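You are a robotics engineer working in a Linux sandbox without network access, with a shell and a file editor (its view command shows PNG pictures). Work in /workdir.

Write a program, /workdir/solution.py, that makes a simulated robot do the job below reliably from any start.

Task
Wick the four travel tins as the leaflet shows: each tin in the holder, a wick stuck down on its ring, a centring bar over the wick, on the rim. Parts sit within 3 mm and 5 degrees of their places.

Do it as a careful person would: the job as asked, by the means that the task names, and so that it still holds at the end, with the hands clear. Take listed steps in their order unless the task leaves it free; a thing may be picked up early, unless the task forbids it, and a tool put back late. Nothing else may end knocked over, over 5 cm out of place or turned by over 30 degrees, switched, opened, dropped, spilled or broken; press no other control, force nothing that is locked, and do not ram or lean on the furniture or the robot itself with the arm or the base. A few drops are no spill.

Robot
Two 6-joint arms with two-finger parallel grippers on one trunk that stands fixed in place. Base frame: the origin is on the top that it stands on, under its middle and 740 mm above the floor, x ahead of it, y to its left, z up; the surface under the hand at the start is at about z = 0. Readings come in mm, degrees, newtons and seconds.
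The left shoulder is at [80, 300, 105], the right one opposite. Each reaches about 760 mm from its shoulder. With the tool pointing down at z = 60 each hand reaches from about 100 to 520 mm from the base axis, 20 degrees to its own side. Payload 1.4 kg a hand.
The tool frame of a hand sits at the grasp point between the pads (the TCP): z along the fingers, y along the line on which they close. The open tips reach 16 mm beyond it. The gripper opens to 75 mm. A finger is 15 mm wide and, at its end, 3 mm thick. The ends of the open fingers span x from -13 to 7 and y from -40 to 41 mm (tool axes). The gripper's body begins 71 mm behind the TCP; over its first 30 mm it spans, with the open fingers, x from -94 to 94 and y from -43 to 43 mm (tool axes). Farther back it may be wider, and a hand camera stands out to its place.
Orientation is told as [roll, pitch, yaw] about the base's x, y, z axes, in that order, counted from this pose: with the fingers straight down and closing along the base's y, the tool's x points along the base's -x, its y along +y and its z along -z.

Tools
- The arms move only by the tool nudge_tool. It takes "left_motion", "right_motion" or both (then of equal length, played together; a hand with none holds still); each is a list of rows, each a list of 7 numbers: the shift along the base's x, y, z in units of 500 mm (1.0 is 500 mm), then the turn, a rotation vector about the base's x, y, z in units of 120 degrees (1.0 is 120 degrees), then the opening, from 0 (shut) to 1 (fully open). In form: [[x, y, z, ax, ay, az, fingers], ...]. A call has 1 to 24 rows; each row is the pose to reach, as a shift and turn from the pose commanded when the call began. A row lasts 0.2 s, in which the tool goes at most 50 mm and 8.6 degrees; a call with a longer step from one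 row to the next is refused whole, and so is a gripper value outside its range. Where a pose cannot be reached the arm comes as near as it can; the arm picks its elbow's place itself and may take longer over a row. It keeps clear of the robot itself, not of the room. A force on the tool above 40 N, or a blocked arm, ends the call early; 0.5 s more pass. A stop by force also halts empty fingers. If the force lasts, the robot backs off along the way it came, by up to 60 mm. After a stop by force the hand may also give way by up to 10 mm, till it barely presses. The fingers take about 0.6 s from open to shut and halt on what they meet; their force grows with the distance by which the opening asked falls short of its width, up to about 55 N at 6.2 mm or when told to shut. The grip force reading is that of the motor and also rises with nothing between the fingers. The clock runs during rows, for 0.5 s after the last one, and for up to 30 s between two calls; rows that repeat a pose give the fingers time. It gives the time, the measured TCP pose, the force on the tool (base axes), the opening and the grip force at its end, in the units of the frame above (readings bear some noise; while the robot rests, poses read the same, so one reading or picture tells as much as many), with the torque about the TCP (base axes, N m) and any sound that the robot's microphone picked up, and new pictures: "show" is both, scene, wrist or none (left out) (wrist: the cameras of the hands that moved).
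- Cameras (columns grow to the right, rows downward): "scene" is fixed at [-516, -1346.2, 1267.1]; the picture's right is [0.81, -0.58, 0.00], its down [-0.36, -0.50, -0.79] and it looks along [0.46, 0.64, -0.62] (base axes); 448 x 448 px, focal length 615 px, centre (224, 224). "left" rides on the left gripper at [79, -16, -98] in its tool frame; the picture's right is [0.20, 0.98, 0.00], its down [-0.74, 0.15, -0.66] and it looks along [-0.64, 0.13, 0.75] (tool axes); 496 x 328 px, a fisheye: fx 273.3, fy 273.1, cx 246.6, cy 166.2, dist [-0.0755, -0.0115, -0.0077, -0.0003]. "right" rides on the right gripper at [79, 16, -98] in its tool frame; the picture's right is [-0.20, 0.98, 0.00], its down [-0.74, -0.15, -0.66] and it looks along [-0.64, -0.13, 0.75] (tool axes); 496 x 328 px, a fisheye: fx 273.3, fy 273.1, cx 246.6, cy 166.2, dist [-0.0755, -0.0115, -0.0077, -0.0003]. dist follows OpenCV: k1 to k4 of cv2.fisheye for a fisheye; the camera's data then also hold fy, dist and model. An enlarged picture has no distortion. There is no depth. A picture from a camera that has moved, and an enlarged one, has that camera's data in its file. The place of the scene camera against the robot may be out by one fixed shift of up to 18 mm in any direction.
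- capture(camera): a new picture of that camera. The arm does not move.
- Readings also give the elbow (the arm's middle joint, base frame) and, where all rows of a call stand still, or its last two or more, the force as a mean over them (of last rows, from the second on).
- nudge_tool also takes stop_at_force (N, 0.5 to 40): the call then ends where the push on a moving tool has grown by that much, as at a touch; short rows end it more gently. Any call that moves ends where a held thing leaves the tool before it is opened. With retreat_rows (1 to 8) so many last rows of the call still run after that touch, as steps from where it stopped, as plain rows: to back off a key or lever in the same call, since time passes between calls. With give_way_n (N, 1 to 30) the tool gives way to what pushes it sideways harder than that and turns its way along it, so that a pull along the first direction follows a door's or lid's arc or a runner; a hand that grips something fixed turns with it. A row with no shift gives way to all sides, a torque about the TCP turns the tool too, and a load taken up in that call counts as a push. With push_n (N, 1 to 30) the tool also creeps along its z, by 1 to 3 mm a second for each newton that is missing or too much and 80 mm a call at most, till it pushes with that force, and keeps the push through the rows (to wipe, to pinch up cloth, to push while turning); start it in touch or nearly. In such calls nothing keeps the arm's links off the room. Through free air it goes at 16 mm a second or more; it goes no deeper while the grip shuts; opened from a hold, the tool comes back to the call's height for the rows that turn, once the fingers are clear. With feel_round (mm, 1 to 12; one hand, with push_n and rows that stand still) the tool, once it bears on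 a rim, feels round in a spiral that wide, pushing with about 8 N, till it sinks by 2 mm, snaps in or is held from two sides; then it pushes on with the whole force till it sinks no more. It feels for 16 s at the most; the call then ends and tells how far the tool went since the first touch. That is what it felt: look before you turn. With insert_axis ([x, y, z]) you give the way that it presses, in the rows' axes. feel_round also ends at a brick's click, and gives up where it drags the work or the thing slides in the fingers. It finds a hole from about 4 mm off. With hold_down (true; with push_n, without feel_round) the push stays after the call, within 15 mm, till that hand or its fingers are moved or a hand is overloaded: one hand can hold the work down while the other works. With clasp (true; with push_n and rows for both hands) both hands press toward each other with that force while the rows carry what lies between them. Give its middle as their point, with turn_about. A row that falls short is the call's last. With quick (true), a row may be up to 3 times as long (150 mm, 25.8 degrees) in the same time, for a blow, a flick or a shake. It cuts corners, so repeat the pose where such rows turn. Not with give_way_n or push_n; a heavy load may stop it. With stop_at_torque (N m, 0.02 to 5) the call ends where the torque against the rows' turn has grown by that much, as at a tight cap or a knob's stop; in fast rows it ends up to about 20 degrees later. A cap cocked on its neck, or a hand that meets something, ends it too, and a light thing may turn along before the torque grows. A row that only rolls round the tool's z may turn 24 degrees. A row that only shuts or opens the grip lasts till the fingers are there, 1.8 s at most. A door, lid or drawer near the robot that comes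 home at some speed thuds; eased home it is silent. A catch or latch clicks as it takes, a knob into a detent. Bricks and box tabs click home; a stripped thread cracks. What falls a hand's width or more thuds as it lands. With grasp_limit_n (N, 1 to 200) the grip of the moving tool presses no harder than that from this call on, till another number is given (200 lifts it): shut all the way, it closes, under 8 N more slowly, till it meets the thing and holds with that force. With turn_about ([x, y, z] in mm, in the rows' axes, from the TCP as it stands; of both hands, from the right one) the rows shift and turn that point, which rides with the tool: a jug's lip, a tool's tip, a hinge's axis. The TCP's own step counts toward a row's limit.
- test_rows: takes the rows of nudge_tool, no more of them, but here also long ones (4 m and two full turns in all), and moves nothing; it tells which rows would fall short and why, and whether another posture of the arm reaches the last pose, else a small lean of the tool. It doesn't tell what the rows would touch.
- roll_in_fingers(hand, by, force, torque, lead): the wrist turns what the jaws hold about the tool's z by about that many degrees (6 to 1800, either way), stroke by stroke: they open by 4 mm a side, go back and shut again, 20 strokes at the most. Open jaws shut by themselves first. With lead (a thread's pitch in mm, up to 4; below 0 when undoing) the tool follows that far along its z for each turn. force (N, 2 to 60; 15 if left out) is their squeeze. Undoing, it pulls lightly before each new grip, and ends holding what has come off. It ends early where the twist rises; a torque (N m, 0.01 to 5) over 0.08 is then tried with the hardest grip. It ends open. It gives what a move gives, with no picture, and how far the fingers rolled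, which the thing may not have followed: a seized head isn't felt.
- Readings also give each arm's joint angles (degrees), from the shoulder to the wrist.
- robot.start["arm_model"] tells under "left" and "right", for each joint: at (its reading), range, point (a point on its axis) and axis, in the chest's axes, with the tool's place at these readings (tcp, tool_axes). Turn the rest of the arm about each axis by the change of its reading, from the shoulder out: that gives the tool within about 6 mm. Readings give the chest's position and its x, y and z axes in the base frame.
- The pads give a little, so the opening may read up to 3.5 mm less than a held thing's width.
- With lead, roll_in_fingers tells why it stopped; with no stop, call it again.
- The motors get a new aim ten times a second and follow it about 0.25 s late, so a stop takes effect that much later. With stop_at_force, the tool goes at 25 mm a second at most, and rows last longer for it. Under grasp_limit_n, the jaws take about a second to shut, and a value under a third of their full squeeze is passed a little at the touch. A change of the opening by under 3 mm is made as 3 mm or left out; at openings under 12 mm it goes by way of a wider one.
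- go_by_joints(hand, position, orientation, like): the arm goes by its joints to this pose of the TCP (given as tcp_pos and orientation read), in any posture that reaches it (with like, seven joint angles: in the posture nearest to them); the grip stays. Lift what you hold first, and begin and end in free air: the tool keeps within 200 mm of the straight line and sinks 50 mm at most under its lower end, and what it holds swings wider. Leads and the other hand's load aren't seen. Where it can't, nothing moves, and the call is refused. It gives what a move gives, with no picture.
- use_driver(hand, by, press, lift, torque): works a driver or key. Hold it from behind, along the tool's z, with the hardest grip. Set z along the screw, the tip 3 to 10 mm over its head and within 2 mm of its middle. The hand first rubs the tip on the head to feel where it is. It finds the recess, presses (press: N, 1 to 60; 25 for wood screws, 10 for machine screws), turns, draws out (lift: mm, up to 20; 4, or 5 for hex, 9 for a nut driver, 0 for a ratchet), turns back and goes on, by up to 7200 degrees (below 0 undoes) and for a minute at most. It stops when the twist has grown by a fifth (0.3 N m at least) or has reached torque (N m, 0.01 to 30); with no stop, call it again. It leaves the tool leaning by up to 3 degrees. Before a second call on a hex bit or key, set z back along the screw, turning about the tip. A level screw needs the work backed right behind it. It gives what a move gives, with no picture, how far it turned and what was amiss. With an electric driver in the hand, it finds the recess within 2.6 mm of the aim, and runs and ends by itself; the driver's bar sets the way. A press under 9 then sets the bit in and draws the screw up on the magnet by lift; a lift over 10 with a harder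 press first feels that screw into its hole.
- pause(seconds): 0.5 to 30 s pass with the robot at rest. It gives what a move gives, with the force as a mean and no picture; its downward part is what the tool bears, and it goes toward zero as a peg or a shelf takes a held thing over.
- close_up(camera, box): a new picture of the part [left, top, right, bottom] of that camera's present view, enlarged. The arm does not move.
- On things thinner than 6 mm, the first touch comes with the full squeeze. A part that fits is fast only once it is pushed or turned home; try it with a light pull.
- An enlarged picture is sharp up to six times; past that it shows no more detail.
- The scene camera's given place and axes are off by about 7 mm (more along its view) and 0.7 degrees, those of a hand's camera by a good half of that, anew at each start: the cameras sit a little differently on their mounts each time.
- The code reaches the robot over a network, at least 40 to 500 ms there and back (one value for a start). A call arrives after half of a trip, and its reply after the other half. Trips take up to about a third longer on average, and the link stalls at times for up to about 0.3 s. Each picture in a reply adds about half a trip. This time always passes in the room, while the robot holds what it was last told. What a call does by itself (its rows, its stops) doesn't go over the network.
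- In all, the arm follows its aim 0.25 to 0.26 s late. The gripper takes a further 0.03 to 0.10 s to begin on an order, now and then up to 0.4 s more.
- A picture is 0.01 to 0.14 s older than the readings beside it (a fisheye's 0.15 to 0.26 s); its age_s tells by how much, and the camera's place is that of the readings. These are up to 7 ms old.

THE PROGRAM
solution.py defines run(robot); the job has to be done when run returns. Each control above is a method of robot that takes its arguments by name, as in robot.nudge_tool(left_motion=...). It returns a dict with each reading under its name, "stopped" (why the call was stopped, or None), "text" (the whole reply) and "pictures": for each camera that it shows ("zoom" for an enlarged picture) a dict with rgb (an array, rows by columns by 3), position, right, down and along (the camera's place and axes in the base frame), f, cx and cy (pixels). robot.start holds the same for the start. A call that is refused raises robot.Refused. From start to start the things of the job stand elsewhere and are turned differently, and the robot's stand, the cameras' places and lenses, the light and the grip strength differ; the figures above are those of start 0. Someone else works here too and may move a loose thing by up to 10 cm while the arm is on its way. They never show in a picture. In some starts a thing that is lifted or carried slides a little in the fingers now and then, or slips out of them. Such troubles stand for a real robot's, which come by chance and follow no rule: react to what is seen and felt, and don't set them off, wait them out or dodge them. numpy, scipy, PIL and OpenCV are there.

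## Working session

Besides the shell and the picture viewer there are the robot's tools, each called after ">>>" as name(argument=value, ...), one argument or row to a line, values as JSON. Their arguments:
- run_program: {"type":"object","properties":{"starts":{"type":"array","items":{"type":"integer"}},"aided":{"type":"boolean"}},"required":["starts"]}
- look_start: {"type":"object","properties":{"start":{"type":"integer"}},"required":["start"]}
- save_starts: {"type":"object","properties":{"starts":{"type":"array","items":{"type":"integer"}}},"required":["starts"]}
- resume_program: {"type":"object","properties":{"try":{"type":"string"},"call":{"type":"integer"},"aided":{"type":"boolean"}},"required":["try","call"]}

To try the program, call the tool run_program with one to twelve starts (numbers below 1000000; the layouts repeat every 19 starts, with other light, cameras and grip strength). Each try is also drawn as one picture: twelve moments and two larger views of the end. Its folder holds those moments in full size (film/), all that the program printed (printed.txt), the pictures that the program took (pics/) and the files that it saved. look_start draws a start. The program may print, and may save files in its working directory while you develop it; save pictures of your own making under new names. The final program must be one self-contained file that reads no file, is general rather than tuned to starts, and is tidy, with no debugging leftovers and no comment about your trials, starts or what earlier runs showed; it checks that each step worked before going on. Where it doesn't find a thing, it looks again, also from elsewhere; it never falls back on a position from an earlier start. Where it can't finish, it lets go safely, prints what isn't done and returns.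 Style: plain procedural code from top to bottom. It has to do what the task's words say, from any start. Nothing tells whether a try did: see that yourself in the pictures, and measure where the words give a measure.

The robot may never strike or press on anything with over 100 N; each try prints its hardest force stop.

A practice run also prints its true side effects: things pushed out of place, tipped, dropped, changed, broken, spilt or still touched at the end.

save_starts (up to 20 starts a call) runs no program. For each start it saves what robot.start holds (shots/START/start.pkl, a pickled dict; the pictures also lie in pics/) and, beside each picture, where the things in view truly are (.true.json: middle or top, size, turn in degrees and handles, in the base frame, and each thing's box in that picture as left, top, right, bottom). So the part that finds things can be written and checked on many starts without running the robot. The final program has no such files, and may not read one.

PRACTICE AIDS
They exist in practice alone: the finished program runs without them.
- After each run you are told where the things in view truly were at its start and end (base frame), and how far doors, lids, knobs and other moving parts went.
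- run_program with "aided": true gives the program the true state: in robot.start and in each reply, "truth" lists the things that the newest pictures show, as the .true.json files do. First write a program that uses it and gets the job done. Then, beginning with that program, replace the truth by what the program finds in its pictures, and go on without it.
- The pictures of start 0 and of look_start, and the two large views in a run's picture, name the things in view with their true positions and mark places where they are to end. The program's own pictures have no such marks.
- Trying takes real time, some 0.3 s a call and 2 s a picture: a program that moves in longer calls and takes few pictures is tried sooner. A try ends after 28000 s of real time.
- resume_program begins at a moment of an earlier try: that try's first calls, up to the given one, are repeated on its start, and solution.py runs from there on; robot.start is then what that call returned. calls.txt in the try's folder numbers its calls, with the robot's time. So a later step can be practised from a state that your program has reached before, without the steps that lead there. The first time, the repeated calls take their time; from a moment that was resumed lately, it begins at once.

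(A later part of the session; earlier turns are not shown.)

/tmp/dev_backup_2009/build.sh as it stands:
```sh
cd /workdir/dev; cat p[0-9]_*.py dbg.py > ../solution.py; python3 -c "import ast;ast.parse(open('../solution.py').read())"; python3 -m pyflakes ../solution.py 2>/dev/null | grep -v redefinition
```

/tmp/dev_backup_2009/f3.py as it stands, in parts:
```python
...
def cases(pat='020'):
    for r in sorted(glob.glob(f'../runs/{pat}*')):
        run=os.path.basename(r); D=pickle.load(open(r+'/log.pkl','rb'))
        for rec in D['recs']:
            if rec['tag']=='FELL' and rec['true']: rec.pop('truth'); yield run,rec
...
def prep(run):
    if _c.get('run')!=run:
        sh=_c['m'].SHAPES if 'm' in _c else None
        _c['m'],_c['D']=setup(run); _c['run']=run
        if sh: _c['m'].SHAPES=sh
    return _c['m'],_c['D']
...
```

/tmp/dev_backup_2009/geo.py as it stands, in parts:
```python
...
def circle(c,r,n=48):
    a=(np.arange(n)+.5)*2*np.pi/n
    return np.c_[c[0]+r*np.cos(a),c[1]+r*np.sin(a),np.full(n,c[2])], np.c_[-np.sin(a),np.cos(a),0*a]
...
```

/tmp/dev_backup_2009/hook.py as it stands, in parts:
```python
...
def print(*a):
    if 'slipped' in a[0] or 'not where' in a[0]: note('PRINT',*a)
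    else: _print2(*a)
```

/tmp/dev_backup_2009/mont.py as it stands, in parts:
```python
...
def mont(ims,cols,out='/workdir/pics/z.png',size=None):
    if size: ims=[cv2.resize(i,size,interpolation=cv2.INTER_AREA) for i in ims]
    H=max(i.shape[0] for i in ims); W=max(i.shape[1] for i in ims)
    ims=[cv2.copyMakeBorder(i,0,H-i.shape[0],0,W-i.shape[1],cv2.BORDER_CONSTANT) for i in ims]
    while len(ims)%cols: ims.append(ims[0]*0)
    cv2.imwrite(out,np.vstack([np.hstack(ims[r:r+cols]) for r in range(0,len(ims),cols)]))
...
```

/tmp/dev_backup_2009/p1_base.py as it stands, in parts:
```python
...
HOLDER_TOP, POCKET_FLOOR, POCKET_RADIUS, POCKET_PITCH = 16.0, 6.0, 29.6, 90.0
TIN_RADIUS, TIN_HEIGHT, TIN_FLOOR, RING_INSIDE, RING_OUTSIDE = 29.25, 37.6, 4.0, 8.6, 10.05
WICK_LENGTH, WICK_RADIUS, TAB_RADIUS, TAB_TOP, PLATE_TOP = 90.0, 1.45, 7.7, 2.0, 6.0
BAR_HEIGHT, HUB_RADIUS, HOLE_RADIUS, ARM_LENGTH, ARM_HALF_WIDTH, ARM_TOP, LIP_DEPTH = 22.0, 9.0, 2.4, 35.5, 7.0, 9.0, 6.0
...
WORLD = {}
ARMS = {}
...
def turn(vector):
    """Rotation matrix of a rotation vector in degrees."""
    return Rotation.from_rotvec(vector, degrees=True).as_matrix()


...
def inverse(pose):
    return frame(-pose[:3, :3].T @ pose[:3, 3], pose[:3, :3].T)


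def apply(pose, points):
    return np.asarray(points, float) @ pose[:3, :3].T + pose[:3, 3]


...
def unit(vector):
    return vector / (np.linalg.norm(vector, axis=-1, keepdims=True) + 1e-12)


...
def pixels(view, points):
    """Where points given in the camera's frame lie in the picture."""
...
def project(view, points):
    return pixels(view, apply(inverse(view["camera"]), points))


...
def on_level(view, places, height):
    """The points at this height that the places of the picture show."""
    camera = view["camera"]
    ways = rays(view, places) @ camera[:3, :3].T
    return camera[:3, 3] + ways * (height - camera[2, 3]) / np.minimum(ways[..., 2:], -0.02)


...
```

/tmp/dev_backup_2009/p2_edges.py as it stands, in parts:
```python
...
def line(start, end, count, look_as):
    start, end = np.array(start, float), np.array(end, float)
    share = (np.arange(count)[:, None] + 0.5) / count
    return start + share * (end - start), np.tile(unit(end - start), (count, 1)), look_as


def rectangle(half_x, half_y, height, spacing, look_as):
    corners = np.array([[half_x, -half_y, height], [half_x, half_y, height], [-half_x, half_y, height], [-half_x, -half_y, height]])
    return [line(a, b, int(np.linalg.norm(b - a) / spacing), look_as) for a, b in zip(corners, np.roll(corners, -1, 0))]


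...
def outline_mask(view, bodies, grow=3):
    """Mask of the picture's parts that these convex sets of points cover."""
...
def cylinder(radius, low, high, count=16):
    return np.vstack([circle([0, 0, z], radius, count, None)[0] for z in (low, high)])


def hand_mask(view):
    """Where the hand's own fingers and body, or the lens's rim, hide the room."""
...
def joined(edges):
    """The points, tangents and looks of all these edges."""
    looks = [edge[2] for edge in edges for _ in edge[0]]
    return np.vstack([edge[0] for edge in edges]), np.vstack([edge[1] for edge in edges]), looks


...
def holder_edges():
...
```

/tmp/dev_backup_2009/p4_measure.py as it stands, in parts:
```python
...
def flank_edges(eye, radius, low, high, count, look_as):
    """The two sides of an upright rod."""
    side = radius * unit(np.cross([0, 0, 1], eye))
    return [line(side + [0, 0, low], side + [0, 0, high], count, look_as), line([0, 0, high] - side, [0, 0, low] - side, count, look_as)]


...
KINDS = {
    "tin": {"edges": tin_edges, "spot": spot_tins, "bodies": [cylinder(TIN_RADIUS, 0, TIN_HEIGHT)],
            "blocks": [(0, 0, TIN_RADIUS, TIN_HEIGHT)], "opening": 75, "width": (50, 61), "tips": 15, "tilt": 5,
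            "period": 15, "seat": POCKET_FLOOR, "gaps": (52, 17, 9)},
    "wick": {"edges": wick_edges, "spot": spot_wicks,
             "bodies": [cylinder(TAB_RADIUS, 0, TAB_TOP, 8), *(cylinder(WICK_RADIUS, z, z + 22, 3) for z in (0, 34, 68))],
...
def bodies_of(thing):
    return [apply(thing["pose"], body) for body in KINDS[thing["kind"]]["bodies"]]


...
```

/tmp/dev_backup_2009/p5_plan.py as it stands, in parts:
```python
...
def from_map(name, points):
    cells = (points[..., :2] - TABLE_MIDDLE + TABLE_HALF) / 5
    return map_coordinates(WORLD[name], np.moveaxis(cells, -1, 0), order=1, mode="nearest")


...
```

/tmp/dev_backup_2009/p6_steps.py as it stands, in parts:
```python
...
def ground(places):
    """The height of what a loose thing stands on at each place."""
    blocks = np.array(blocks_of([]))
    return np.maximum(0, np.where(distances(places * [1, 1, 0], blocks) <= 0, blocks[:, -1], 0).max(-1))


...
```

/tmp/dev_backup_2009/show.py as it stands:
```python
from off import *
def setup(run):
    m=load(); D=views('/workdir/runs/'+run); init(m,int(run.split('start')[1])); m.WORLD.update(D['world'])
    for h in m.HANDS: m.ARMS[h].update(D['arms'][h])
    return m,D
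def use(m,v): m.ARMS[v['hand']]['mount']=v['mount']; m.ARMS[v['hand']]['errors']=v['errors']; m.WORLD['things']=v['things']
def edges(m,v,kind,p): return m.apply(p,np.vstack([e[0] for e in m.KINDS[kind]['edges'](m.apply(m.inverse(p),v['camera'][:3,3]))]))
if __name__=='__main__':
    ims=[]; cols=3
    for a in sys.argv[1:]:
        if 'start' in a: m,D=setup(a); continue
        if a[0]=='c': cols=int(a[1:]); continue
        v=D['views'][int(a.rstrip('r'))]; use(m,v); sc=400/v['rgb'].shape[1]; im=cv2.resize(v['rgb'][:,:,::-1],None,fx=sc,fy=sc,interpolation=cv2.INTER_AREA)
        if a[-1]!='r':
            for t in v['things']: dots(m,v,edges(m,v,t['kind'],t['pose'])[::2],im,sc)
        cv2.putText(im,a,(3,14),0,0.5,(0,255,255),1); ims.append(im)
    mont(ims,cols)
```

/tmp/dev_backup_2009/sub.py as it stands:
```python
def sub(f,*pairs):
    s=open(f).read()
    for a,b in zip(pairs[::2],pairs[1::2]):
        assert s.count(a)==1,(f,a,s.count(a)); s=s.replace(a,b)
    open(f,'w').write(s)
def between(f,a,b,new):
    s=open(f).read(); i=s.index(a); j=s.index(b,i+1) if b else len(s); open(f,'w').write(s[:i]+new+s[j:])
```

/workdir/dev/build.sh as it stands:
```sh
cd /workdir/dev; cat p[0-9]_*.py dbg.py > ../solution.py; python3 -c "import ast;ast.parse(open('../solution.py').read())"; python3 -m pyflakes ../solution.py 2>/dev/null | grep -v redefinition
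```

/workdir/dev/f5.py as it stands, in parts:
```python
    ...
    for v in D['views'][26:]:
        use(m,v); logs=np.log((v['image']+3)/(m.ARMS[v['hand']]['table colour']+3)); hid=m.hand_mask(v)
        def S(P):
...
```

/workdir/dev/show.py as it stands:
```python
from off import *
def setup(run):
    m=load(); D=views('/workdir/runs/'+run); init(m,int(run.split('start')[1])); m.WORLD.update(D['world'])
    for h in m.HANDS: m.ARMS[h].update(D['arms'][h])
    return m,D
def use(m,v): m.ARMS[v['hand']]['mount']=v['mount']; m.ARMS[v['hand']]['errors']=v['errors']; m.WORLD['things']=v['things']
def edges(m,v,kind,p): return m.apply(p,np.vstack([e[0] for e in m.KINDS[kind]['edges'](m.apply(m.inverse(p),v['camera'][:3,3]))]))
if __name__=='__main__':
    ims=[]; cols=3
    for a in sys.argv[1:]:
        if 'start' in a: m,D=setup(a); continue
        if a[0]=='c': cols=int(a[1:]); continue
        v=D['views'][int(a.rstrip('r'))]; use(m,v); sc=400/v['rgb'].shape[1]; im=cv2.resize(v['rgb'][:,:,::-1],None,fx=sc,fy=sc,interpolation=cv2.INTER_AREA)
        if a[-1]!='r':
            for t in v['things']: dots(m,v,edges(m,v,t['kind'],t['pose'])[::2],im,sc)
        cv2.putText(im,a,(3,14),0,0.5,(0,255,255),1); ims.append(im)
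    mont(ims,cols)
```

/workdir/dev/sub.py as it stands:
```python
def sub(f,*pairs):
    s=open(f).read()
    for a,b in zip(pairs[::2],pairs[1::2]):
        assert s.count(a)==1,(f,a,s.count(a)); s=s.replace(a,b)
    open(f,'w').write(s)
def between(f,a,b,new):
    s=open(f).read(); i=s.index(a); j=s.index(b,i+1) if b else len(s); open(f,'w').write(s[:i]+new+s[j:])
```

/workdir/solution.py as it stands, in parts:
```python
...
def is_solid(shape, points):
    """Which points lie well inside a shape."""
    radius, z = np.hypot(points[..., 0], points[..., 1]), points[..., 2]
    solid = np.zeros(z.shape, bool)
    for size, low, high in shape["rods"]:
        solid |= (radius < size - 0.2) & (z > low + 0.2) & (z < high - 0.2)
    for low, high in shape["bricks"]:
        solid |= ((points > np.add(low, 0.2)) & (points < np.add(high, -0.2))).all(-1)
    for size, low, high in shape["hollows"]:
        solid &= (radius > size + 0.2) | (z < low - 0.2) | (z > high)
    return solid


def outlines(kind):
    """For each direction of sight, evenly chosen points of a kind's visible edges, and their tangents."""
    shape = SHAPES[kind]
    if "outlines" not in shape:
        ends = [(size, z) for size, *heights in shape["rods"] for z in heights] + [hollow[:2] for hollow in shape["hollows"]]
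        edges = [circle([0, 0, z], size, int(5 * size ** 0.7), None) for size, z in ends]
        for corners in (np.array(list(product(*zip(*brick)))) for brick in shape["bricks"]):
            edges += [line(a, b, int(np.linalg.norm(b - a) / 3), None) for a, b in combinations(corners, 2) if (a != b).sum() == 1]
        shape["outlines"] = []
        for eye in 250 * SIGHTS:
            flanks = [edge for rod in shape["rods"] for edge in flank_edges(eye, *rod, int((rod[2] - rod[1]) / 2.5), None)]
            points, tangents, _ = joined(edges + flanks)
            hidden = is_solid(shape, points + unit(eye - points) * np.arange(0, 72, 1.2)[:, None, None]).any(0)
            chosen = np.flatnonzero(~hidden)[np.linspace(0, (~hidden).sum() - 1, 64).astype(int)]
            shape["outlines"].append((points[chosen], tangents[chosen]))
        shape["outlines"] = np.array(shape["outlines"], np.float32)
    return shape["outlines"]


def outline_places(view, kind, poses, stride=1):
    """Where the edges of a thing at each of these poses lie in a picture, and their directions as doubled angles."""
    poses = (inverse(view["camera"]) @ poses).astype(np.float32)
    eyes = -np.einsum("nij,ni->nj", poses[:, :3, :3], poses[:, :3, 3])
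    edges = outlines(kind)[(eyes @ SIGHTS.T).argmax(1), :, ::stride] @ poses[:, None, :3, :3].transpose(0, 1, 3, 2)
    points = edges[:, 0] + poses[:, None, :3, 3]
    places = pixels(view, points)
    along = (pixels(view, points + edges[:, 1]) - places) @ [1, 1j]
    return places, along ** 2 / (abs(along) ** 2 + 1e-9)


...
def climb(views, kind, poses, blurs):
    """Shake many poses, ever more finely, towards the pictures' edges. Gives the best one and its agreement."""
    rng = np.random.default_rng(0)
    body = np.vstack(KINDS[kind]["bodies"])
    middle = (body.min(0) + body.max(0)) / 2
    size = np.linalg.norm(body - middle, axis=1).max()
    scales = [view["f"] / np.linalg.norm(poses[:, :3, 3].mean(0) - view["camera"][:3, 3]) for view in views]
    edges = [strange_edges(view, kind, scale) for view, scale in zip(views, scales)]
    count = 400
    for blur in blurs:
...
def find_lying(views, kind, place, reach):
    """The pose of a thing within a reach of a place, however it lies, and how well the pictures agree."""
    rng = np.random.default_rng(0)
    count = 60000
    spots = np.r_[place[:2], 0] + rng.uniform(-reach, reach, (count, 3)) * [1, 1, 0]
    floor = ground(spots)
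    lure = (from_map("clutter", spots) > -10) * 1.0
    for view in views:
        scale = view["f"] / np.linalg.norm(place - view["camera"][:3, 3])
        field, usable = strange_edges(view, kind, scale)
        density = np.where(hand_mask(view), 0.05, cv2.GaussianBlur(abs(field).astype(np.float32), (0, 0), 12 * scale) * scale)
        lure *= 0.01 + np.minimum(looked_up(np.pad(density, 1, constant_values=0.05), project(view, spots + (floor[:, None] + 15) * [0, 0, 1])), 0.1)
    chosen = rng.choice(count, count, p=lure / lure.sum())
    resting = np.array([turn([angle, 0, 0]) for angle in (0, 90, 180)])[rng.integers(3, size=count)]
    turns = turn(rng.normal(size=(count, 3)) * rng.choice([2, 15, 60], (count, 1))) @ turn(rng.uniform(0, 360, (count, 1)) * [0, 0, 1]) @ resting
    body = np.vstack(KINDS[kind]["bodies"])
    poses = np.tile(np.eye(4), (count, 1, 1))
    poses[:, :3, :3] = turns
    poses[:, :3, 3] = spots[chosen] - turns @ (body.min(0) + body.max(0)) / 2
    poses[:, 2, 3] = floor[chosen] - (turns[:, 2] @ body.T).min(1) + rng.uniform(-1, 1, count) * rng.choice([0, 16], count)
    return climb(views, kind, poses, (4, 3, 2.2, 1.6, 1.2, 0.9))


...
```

```bash
cd /workdir/dev; cat > p4_tumbled.py <<'E'


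# ---------------------------------------------------------------- finding things however they lie

# Each kind as rods (radius, from z, to z), hollows of the same form, and bricks (lower and upper corner).
SHAPES = {
    "tin": {"rods": [(TIN_RADIUS, 0, TIN_HEIGHT)], "hollows": [(TIN_RADIUS - 1.5, TIN_FLOOR, 60), (RING_INSIDE + 0.7, TIN_FLOOR, 60)], "bricks": []},
    "wick": {"rods": [(TAB_RADIUS, 0.5, 1.5), (WICK_RADIUS, TAB_TOP, WICK_LENGTH)], "hollows": [], "bricks": []},
    "bar": {"rods": [(HUB_RADIUS, LIP_DEPTH, BAR_HEIGHT)], "hollows": [(HOLE_RADIUS, BAR_HEIGHT, 60), (6.3, LIP_DEPTH, LIP_DEPTH)],
            "bricks": [((-ARM_LENGTH, -ARM_HALF_WIDTH, LIP_DEPTH), (ARM_LENGTH, ARM_HALF_WIDTH, ARM_TOP)),
                       *(((x, -ARM_HALF_WIDTH, 0), (x + 3, ARM_HALF_WIDTH, ARM_TOP)) for x in (-ARM_LENGTH, ARM_LENGTH - 3))]},
}
SIGHTS = unit(np.array([(np.sqrt(1 - z * z) * np.cos(2.4 * k), np.sqrt(1 - z * z) * np.sin(2.4 * k), z)
                        for k, z in enumerate(np.linspace(-0.998, 0.998, 400))]))
PENALTY, ORANGE, TOPHAT = 0.15, 1.15, 0.12


def is_solid(shape, points):
    """Which points lie well inside a shape."""
    radius, z = np.hypot(points[..., 0], points[..., 1]), points[..., 2]
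    solid = np.zeros(z.shape, bool)
    for size, low, high in shape["rods"]:
        solid |= (radius < size - 0.4) & (z > low + 0.2) & (z < high - 0.2)
    for low, high in shape["bricks"]:
        solid |= ((points > np.add(low, 0.2)) & (points < np.add(high, -0.2))).all(-1)
    for size, low, high in shape["hollows"]:
        solid &= (radius > size + 0.2) | (z < low - 0.2) | (z > high)
    return solid


def outlines(kind):
    """For each direction of sight, a kind's visible edges as 64 pieces: their middles and their courses."""
    shape = SHAPES[kind]
    if "outlines" not in shape:
        ends = [(size, z) for size, *heights in shape["rods"] for z in heights] + [hollow[:2] for hollow in shape["hollows"]]
        edges = [circle([0, 0, z], size, int(np.pi * size), None) for size, z in ends]
        for corners in (np.array(list(product(*zip(*brick)))) for brick in shape["bricks"]):
            edges += [line(a, b, int(np.linalg.norm(b - a) / 2), None) for a, b in combinations(corners, 2) if (a != b).sum() == 1]
        shape["outlines"] = []
        for eye in 250 * SIGHTS:
            flanks = [edge for rod in shape["rods"] for edge in flank_edges(eye, *rod, int((rod[2] - rod[1]) / 2), None)]
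            points, tangents, _ = joined(edges + flanks)
            shown = np.flatnonzero(~is_solid(shape, points + unit(eye - points) * np.arange(0, 72, 0.8)[:, None, None]).any(0))
            chosen = shown[np.linspace(0, len(shown) - 1, 64).astype(int)]
            shape["outlines"].append((points[chosen], tangents[chosen] * len(shown) / 32))
        shape["outlines"] = np.array(shape["outlines"], np.float32)
    return shape["outlines"]


def outline_places(view, kind, poses, stride=1):
    """Where the pieces of a thing's edges lie in a picture at each of these poses, and their courses as complex numbers."""
    poses = (inverse(view["camera"]) @ poses).astype(np.float32)
    eyes = -np.einsum("nij,ni->nj", poses[:, :3, :3], poses[:, :3, 3])
    edges = outlines(kind)[(eyes @ SIGHTS.T).argmax(1), :, ::stride] @ poses[:, None, :3, :3].transpose(0, 1, 3, 2)
    points = edges[:, 0] + poses[:, None, :3, 3]
    places = pixels(view, points)
    return places, (pixels(view, points + edges[:, 1]) - places) @ [1, 1j]


def disc(radius):
    return cv2.getStructuringElement(cv2.MORPH_ELLIPSE, (2 * round(radius) + 1,) * 2)


def accounted_for(view, scale):
    """Mask of the picture's parts where known things may make edges."""
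    bodies = [body for thing in WORLD["things"] for body in bodies_of(thing)]
    mask = outline_mask(view, bodies, round(4 * scale))
    for thing in (thing for thing in WORLD["things"] if thing["kind"] == "tin"):
        mask &= ~outline_mask(view, [apply(thing["pose"], cylinder(TIN_RADIUS - 4, TIN_HEIGHT, TIN_HEIGHT))], 0)
    mask |= outline_mask(view, [body for thing in WORLD["things"] if thing["kind"] != "tin" for body in bodies_of(thing)], round(4 * scale))
    plate = rectangle(98, 28, PLATE_TOP, 1, None) + rectangle(100, 30, 0, 1, None)
    holder = holder_edges() + rectangle(45, 195, HOLDER_TOP, 1, None) + rectangle(45, 195, 0, 1, None)
    lines = np.zeros(mask.shape, np.uint8)
    for place in np.clip(project(view, np.vstack([apply(WORLD["plate"], joined(plate)[0]), apply(WORLD["holder"], joined(holder)[0])])), -999, 999):
        cv2.circle(lines, (int(place[0]), int(place[1])), round(3 * scale), 1, -1)
    table = on_level(view, np.dstack(np.indices(mask.shape)[::-1]) + 0.5, 0)
    return mask | (lines > 0) | (from_map("clutter", table) < 8) | hand_mask(view)


def strange_edges(view, kind, scale):
    """The picture's edges that may belong to a stray thing of this kind, as doubled angles, and where it could show any."""
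    logs = np.log((view["image"] + 6) / (ARMS[view["hand"]]["table colour"] + 6))
    field = -np.square(cv2.Sobel(logs, -1, 1, 0) + 1j * cv2.Sobel(logs, -1, 0, 1)).mean(-1)
    field *= np.tanh(abs(field) / 0.12) / (abs(field) + 1e-9)
    orange = logs[..., 0] - logs[..., 2] > ORANGE
    pale = cv2.morphologyEx(logs[..., 2], cv2.MORPH_TOPHAT, disc(4 * scale)) > TOPHAT
    likely = {"tin": ~orange, "wick": pale, "bar": orange}[kind]
    usable = ~accounted_for(view, scale)
    return field * usable * np.maximum(cv2.dilate(likely.astype(np.uint8), disc(1 + scale)), 0.3 * (kind == "wick")), usable


def blurred(field, blur):
    parts = cv2.GaussianBlur(np.dstack([field.real, field.imag]).astype(np.float32), (0, 0), blur) * np.hypot(1, blur)
    field = parts @ [1, 1j]
    return field / np.maximum(1, abs(field))


def looked_up(image, places):
    """The values of a picture at these places, zero outside it."""
    columns, rows = np.moveaxis(np.clip(places + 1, 0, np.array(image.shape[::-1]) + 1).astype(np.int32), -1, 0)
    return np.pad(image, 1)[rows, columns]


def agreement(evidence, kind, poses, stride):
    """For each pose, the length in mm over which the thing's edges run along those of a picture, less some for the rest."""
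    scores = []
    for view, scale, field, usable in evidence:
        places, courses = outline_places(view, kind, poses, stride)
        lengths = abs(courses) + 1e-6
        along = (looked_up(field, places) * courses.conj() ** 2).real / lengths
        scores.append((along - PENALTY * lengths * looked_up(usable, places)).sum(1) * stride / scale)
    lowest = (poses[:, 2, :3] @ np.vstack(KINDS[kind]["bodies"]).T).min(1) + poses[:, 2, 3]
    return np.mean(scores, 0) - 10 * np.maximum(0, -6 - lowest)


def middle_of(kind):
    body = np.vstack(KINDS[kind]["bodies"])
    return (body.min(0) + body.max(0)) / 2


def climb(evidence, kind, poses, blurs):
    """Shake many poses, ever more finely, towards the pictures' edges. Gives the best one and its agreement."""
    rng = np.random.default_rng(0)
    middle = middle_of(kind)
    count = 400
    for blur in blurs:
        soft = [(view, scale, blurred(field, blur * scale), usable) for view, scale, field, usable in evidence]
        stride = 2 if blur > 2 else 1
        scores = np.concatenate([agreement(soft, kind, part, stride) for part in np.array_split(poses, len(poses) // 5000 + 1)])
        best = np.argsort(-scores)[:count]
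        poses, scores = poses[best], scores[best]
        for _ in range(4):
            tries = 2400 // len(poses)
            changes = np.tile(np.eye(4), (tries * len(poses), 1, 1))
            steps = rng.normal(size=(len(changes), 6)) * blur * rng.choice([0.3, 0.7, 2], (len(changes), 6), p=[0.5, 0.4, 0.1])
            flips = np.eye(3)[0] * rng.choice([0, 90, 180, 270], (len(changes), 1), p=[0.85, 0.05, 0.05, 0.05])
            changes[:, :3, :3] = turn(steps[:, 3:] * [3 if kind == "bar" else 1.5, 1.5, 1.5]) @ turn(flips)
            changes[:, :3, 3] = steps[:, :3] + middle - changes[:, :3, :3] @ middle
            shaken = np.repeat(poses, tries, 0) @ changes
            gains = agreement(soft, kind, shaken, stride).reshape(len(poses), tries)
            better = gains.max(1) > scores
            poses[better] = shaken.reshape(len(poses), tries, 4, 4)[np.arange(len(poses)), gains.argmax(1)][better]
            scores = np.maximum(scores, gains.max(1))
        count = max(count // 2, 20)
    return poses[scores.argmax()], scores.max()


def evidence_in(views, kind, place):
    scales = [view["f"] / np.linalg.norm(place - view["camera"][:3, 3]) for view in views]
    return [(view, scale, *strange_edges(view, kind, scale)) for view, scale in zip(views, scales)]


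def find_lying(views, kind, place, reach):
    """The pose of a thing within a reach of a place, however it lies, and how well the pictures agree."""
    rng = np.random.default_rng(0)
    count = 60000
    evidence = evidence_in(views, kind, place)
    spots = np.r_[place[:2], 0] + rng.uniform(-reach, reach, (count, 3)) * [1, 1, 0]
    floor = ground(spots)
    lure = 1
    for view, scale, field, usable in evidence:
        density = cv2.GaussianBlur(np.where(usable, abs(field) * scale, 0.05), (0, 0), 12 * scale)
        lure *= 0.06 + np.minimum(looked_up(density - 0.05, project(view, spots + (floor[:, None] + 15) * [0, 0, 1])), 0.1)
    chosen = rng.choice(count, count, p=lure / lure.sum())
    resting = np.array([turn([angle, 0, 0]) for angle in (0, 90, 180)])[rng.integers(3, size=count)]
    turns = turn(rng.normal(size=(count, 3)) * rng.choice([2, 15, 60], (count, 1))) @ turn(rng.uniform(0, 360, (count, 1)) * [0, 0, 1]) @ resting
    poses = np.tile(np.eye(4), (count, 1, 1))
    poses[:, :3, :3] = turns
    poses[:, :3, 3] = spots[chosen] - turns @ middle_of(kind)
    poses[:, 2, 3] = floor[chosen] - (turns[:, 2] @ np.vstack(KINDS[kind]["bodies"]).T).min(1) + rng.uniform(-1, 1, count) * rng.choice([0, 16], count)
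    return climb(evidence, kind, poses, (4, 3, 2.2, 1.6, 1.2, 0.9))
E
cat off.py | head -40; export OMP_NUM_THREADS=1 OPENBLAS_NUM_THREADS=1; sh build.sh; python3 f3.py close tinbarwick; python3 f3.py wide tinbarwick
```

```text
"""offline helpers"""
import sys,pickle,types,glob,time,numpy as np,cv2
from truth import start,truth
from mont import mont
from scipy.ndimage import gaussian_filter
def load(parts=None):
    parts=parts or sorted(glob.glob('/workdir/dev/p[0-9]_*.py'))
    m=types.ModuleType('sol'); exec(compile(''.join(open(p).read() for p in parts),'sol','exec'),m.__dict__); m.note=print; return m
def init(m,S):
    st=start(S%19); m.WORLD.clear(); m.WORLD.update(robot=types.SimpleNamespace(start=st),now=st,things=[],misses=[],plate=m.frame([0,0,-1000]))
    for h in m.HANDS: m.set_up_arm(h)
def views(path):
    D=pickle.load(open(path+'/log.pkl','rb'))
    for v in D['views']:
        if v['rgb'].ndim<3: v['rgb']=cv2.imdecode(v['rgb'],1)
        v['image']=gaussian_filter(v['rgb'].astype(np.float32),(.6,.6,0)); v.pop('classes',None)
    return D
def dots(m,view,P,im=None,sc=1.5,col=(255,0,255)):
    if im is None: im=cv2.resize(view['rgb'][:,:,::-1],None,fx=sc,fy=sc,interpolation=cv2.INTER_CUBIC)
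    for q in m.project(view,P):
        if np.all(np.abs(q)<3000): cv2.circle(im,(int((q[0]*sc-.5)*16),int((q[1]*sc-.5)*16)),14,col,-1,cv2.LINE_AA,4)
    return im
PAL=np.array([[60,130,40],[200,200,200],[60,170,210],[0,0,0],[0,0,0]],np.float32)
def paint(sh): return np.clip(sh[...,:5]@PAL+(1-sh[...,5:])*[90,0,60],0,255).astype(np.uint8)
np.set_printoptions(suppress=True,linewidth=200,precision=2)
27/71 wick t90>85 d3 s81.79 | 27/91 bar t135>134 d1 s143.32 | 27/106 bar t180>179 d2 s102.48 | 29/58 tin t22>22 d2 s191.29 | 29/74 wick t105>104 d2 s119.97 | 29/85 wick t48>47 d1 s73.03 | 29/95 wick t52>51 d5 s107.60 | 31/68 wick t88>87 d1 s89.04 | 33/28 tin t14>14 d2 s143.89 | 33/61 tin t81>101 d1 s117.01 BAD | 33/87 bar t90>90 d4 s259.96 | 33/104 bar t90>89 d2 s267.01 | 34/97 bar t123>120 d2 s219.36 | 35/74 wick t86>84 d1 s79.95 | 35/89 bar t180>179 d1 s259.98 | 35/117 bar t179>178 d1 s122.78 | 36/92 bar t180>179 d2 s247.02 | 36/125 bar t90>89 d2 s166.63 | 37/63 tin t26>27 d2 s192.20 | 37/89 bar t180>174 d2 s239.20 | 37/99 bar t180>177 d2 s174.70
20 of 21 time 4.761942386627197
27/60 wick t0>89 d91 s75.85 BAD | 27/71 wick t90>89 d2 s50.00 | 27/91 bar t135>146 d2 s89.70 | 27/106 bar t180>175 d3 s82.52 | 29/28 tin t0>1 d2 s183.08 | 29/58 tin t22>21 d1 s160.53 | 29/74 wick t105>105 d4 s89.18 | 29/85 wick t48>85 d125 s64.92 BAD | 29/95 wick t52>50 d1 s80.31 | 29/105 bar t0>9 d1 s157.31 | 31/36 tin t0>1 d3 s232.62 | 31/68 wick t88>78 d45 s54.43 BAD | 31/79 wick t0>85 d137 s41.84 BAD | 33/28 tin t14>16 d2 s135.47 | 33/38 tin t0>1 d2 s192.01 | 33/61 tin t81>100 d1 s100.10 BAD | 33/81 bar t0>3 d3 s98.35 | 33/87 bar t90>87 d1 s185.15 | 33/97 bar t0>12 d6 s50.39 | 33/104 bar t90>91 d1 s180.90 | 34/27 tin t0>2 d2 s159.60 | 34/41 tin t0>1 d2 s232.58 | 34/63 tin t0>1 d3 s168.32 | 34/97 bar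 t123>120 d1 s165.12 | 34/107 bar t0>3 d2 s112.16 | 35/36 tin t0>5 d1043 s54.56 BAD | 35/50 tin t0>2 d1 s218.94 | 35/74 wick t86>91 d36 s76.34 BAD | 35/89 bar t180>179 d1 s202.29 | 35/104 bar t0>2 d1 s81.56 | 35/111 bar t0>2 d1 s154.76 | 35/117 bar t179>170 d1 s83.55 | 36/36 tin t0>1 d5 s178.26 | 36/86 bar t0>3 d2 s121.71 | 36/92 bar t180>173 d2 s159.02 | 36/103 bar t0>3 d3 s143.46 | 36/125 bar t90>90 d3 s104.15 | 37/36 tin t0>1 d2 s138.93 | 37/42 tin t0>0 d3 s196.62 | 37/63 tin t26>25 d3 s123.59 | 37/89 bar t180>177 d1 s183.84 | 37/99 bar t180>174 d3 s149.45 | 37/110 bar t0>7 d2 s106.17 | 37/117 bar t0>3 d2 s60.49
37 of 44 time 4.21858274936676
```

View /workdir/pics/z.png

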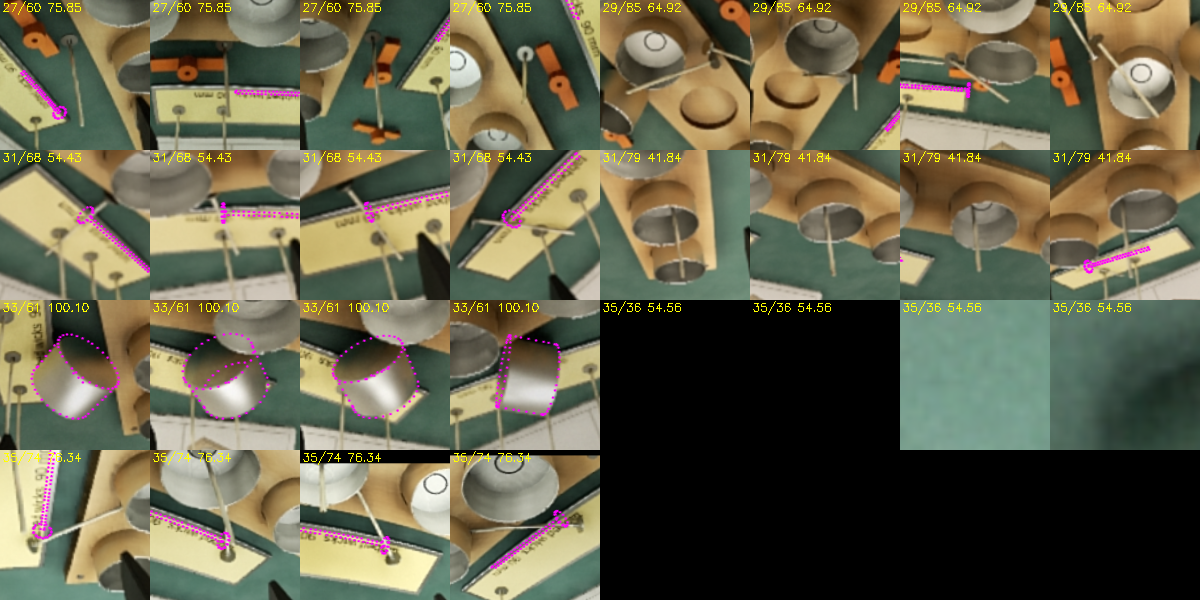

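```bash
cd /workdir/dev; export OMP_NUM_THREADS=1 OPENBLAS_NUM_THREADS=1; python3 - <<'E'
from show import *
m,D=setup('020_start27'); print(m.ARMS['right']['range'])
v=D['views'][60]; ims=[]
for run,i,kind in (('020_start27',60,'wick'),('020_start27',61,'wick'),('020_start31',69,'wick'),('020_start31',80,'wick')):
    m,D=setup(run); v=D['views'][i]; use(m,v); sc=1.05
    f,u=m.strange_edges(v,kind,sc)
    im=v['rgb'][:,:,::-1].copy(); im[~u]=im[~u]//3; im2=np.dstack([(abs(f)*255).astype(np.uint8)]*3); im2[~u]=(60,0,0); ims+=[im,im2]
mont(ims,2)
E
```

```text
[[-148.  173.]
 [ -88.  118.]
 [   2.  175.]
 [ -88.   88.]
 [   2.  178.]
 [-118.  118.]]
```

View /workdir/pics/z.png

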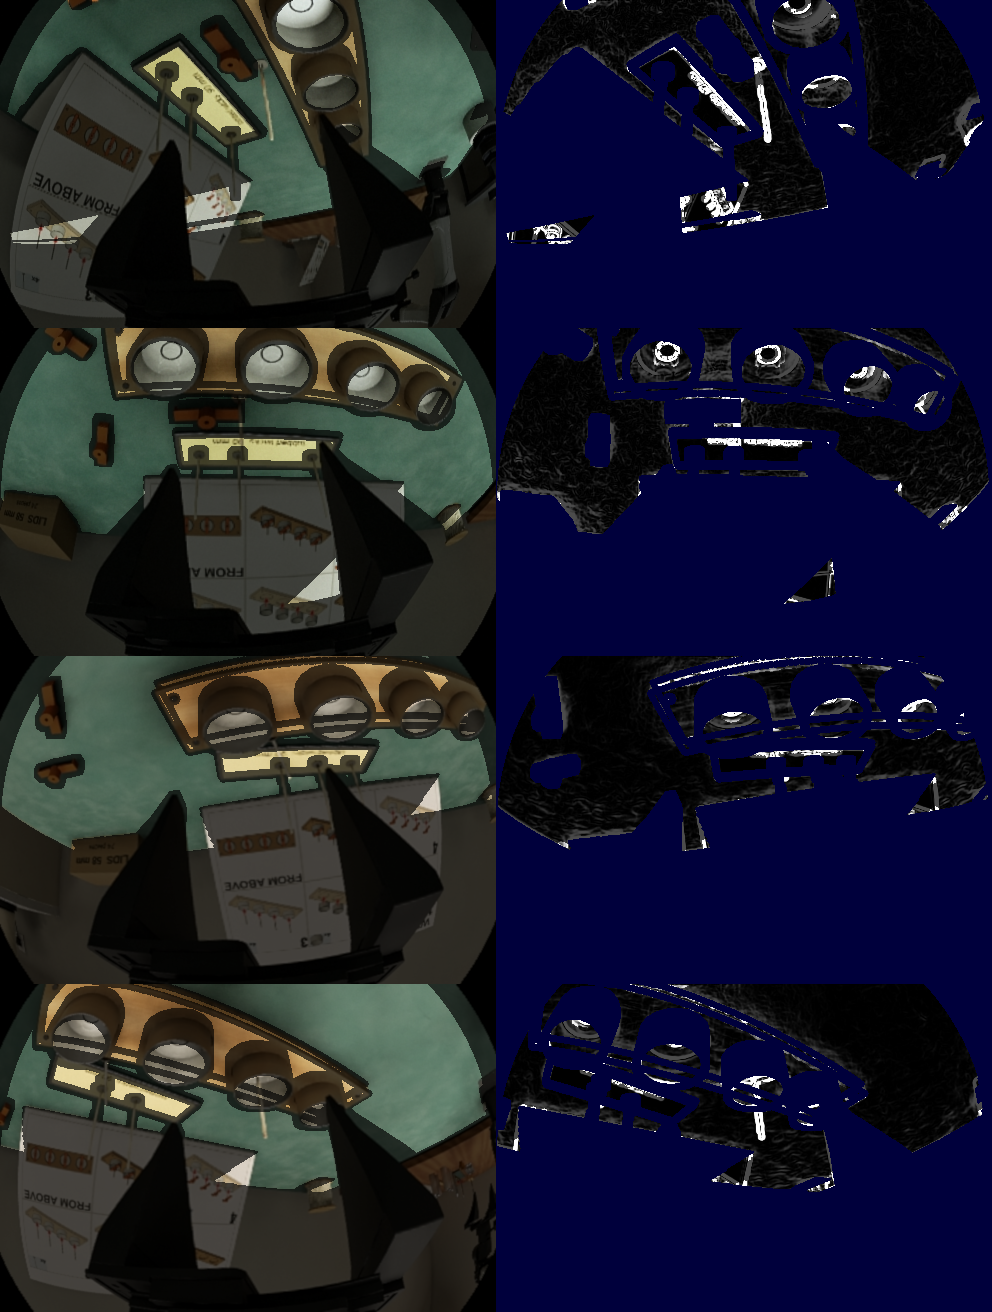

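```bash
cd /workdir/dev; export OMP_NUM_THREADS=1 OPENBLAS_NUM_THREADS=1; python3 - <<'E'
from sub import *
between('p4_tumbled.py','def accounted_for','def strange_edges','''def accounted_for(view, kind, scale):
    """Mask of the picture's parts where something known could be taken for a stray thing of this kind."""
    alike = [body for thing in WORLD["things"] if kind in ("tin", thing["kind"]) for body in bodies_of(thing)]
    mask = outline_mask(view, alike, round(3 * scale)).astype(np.uint8)
    if kind != "bar":
        rims = [circle([0, 0, TIN_HEIGHT], TIN_RADIUS, 90, None), circle([0, 0, TIN_FLOOR], RING_INSIDE, 20, None)]
        lines = [(thing["pose"], rims) for thing in WORLD["things"] if thing["kind"] == "tin"]
        lines += [(WORLD["plate"], rectangle(100, half, PLATE_TOP - 2, 2, None)) for half in (18, 22, 26, 30)]
        lines += [(WORLD["holder"], holder_edges() + rectangle(45, 195, HOLDER_TOP, 2, None) + rectangle(45, 195, 0, 2, None))]
        for place in np.clip(project(view, np.vstack([apply(pose, joined(edges)[0]) for pose, edges in lines])), -999, 999):
            cv2.circle(mask, (int(place[0]), int(place[1])), round(2.5 * scale), 1, -1)
    table = on_level(view, np.dstack(np.indices(mask.shape)[::-1]) + 0.5, 0)
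    return (mask > 0) | (from_map("clutter", table) < 8) | (from_map("seen", table) < 0.5) | hand_mask(view)


''')
sub('p4_tumbled.py','accounted_for(view, scale)\n    return','accounted_for(view, kind, scale)\n    return')
E
python3 f3.py close tinbarwick; python3 f3.py wide tinbarwick
```

```text
27/71 wick t90>90 d1 s147.87 | 27/91 bar t135>134 d1 s202.02 | 27/106 bar t180>175 d2 s240.64 | 29/58 tin t22>21 d2 s202.28 | 29/74 wick t105>105 d2 s137.67 | 29/85 wick t48>48 d1 s101.35 | 29/95 wick t52>56 d15 s118.20 BAD | 31/68 wick t88>88 d1 s78.77 | 33/28 tin t14>14 d2 s161.28 | 33/61 tin t81>101 d1 s123.37 BAD | 33/87 bar t90>93 d4 s260.43 | 33/104 bar t90>89 d2 s267.01 | 34/97 bar t123>120 d2 s230.33 | 35/74 wick t86>84 d1 s75.54 | 35/89 bar t180>178 d0 s259.39 | 35/117 bar t179>179 d1 s208.02 | 36/92 bar t180>179 d2 s248.93 | 36/125 bar t90>90 d2 s193.49 | 37/63 tin t26>26 d2 s199.39 | 37/89 bar t180>177 d2 s255.57 | 37/99 bar t180>175 d2 s206.00
19 of 21 time 4.216079235076904
27/60 wick t0>1 d3 s117.26 | 27/71 wick t90>91 d2 s112.80 | 27/91 bar t135>142 d1 s124.01 | 27/106 bar t180>179 d1 s208.59 | 29/28 tin t0>2 d2 s183.66 | 29/58 tin t22>22 d1 s173.85 | 29/74 wick t105>105 d3 s103.37 | 29/85 wick t48>48 d2 s82.80 | 29/95 wick t52>51 d1 s90.34 | 29/105 bar t0>9 d3 s156.33 | 31/36 tin t0>1 d3 s232.61 | 31/68 wick t88>91 d140 s35.81 BAD | 31/79 wick t0>4 d9 s38.76 BAD | 33/28 tin t14>15 d2 s167.46 | 33/38 tin t0>1 d2 s193.62 | 33/61 tin t81>102 d1 s107.45 BAD | 33/81 bar t0>2 d3 s152.39 | 33/87 bar t90>88 d1 s186.01 | 33/97 bar t0>11 d3 s83.34 | 33/104 bar t90>89 d2 s181.40 | 34/27 tin t0>1 d2 s159.76 | 34/41 tin t0>1 d2 s232.92 | 34/63 tin t0>2 d2 s170.54 | 34/97 bar t123>119 d1 s176.15 | 34/107 bar t0>7 d2 s133.70 | 35/36 tin t0>94 d1136 s35.84 BAD | 35/50 tin t0>2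 d1 s219.07 | 35/74 wick t86>83 d1 s65.23 | 35/89 bar t180>179 d1 s202.90 | 35/104 bar t0>4 d1 s180.13 | 35/111 bar t0>1 d1 s155.56 | 35/117 bar t179>175 d2 s140.33 | 36/36 tin t0>3 d6 s178.88 | 36/86 bar t0>3 d2 s120.85 | 36/92 bar t180>177 d1 s161.73 | 36/103 bar t0>1 d3 s142.81 | 36/125 bar t90>86 d3 s114.36 | 37/36 tin t0>1 d2 s152.40 | 37/42 tin t0>2 d2 s197.11 | 37/63 tin t26>26 d3 s133.58 | 37/89 bar t180>171 d2 s193.79 | 37/99 bar t180>171 d3 s189.31 | 37/110 bar t0>7 d2 s148.89 | 37/117 bar t0>5 d2 s148.41
40 of 44 time 3.978961229324341
```

```bash
cd /workdir/dev; export OMP_NUM_THREADS=1 OPENBLAS_NUM_THREADS=1; sed -i 's/^PENALTY, ORANGE, TOPHAT = 0.15/PENALTY, ORANGE, TOPHAT = 0.3/' p4_tumbled.py; python3 f3.py close tinbarwick; python3 f3.py wide tinwick
cat > f6.py <<'E'
from f3 import *
def fake(a):
    run,rec=a; m,D=prep(run); t=rec['true']; kind=rec['kind']; V=[D['views'][i] for i in rec['close']]; use(m,V[0])
    p,s=m.find_lying(V,kind,t['mine'],25); base=list(m.WORLD['things']); m.WORLD['things']=base+[dict(kind=kind,pose=p,pocket=None)]
    return kind,[round(m.find_lying(V,k,t['mine'],25)[1]) for k in m.KINDS]
with Pool(2) as P: print(P.map(fake,[(r,c) for r,c in cases('020') if c['close']],chunksize=5))
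E
python3 f6.py
```

```text
27/71 wick t90>90 d2 s114.61 | 27/91 bar t135>133 d1 s157.11 | 27/106 bar t180>176 d1 s175.47 | 29/58 tin t22>22 d2 s165.24 | 29/74 wick t105>104 d2 s110.75 | 29/85 wick t48>48 d1 s82.49 | 29/95 wick t52>56 d15 s89.13 BAD | 31/68 wick t88>87 d1 s60.06 | 33/28 tin t14>14 d2 s128.68 | 33/61 tin t81>101 d2 s101.27 BAD | 33/87 bar t90>89 d4 s195.93 | 33/104 bar t90>88 d2 s201.66 | 34/97 bar t123>120 d2 s169.35 | 35/74 wick t86>83 d1 s54.92 | 35/89 bar t180>179 d1 s192.97 | 35/117 bar t179>179 d1 s140.30 | 36/92 bar t180>179 d2 s183.24 | 36/125 bar t90>92 d1 s133.89 | 37/63 tin t26>26 d2 s161.18 | 37/89 bar t180>177 d2 s187.00 | 37/99 bar t180>175 d2 s139.80
19 of 21 time 4.190319061279297
27/60 wick t0>1 d3 s87.88 | 27/71 wick t90>91 d3 s84.13 | 29/28 tin t0>1 d3 s134.46 | 29/58 tin t22>20 d1 s131.66 | 29/74 wick t105>104 d3 s79.24 | 29/85 wick t48>48 d1 s58.77 | 29/95 wick t52>51 d1 s63.78 | 31/36 tin t0>1 d3 s178.90 | 31/68 wick t88>92 d148 s19.39 BAD | 31/79 wick t0>4 d9 s18.70 BAD | 33/28 tin t14>14 d3 s132.51 | 33/38 tin t0>1 d2 s144.46 | 33/61 tin t81>100 d1 s83.54 BAD | 34/27 tin t0>0 d2 s121.90 | 34/41 tin t0>2 d2 s175.76 | 34/63 tin t0>0 d2 s122.32 | 35/36 tin t0>86 d1135 s18.25 BAD | 35/50 tin t0>2 d1 s170.83 | 35/74 wick t86>84 d1 s43.90 | 36/36 tin t0>1 d6 s135.78 | 37/36 tin t0>1 d1 s111.60 | 37/42 tin t0>1 d3 s151.23 | 37/63 tin t26>25 d3 s96.75
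19 of 23 time 4.804887533187866
[('wick', [1, 42, 0]), ('bar', [6, 76, 15]), ('bar', [8, 46, 9]), ('tin', [14, 46, 3]), ('wick', [16, 17, 14]), ('wick', [9, 36, 1]), ('wick', [8, 24, 6]), ('wick', [2, 11, 0]), ('tin', [3, 68, -2]), ('tin', [8, 10, 0]), ('bar', [13, 32, 0]), ('bar', [1, 38, 0]), ('bar', [-16, 28, 4]), ('wick', [11, 10, 0]), ('bar', [-8, 15, 0]), ('bar', [10, 27, 3]), ('bar', [-18, 26, 3]), ('bar', [25, 39, 21]), ('tin', [16, 14, -15]), ('bar', [-4, 25, 1]), ('bar', [14, 24, 15])]
```

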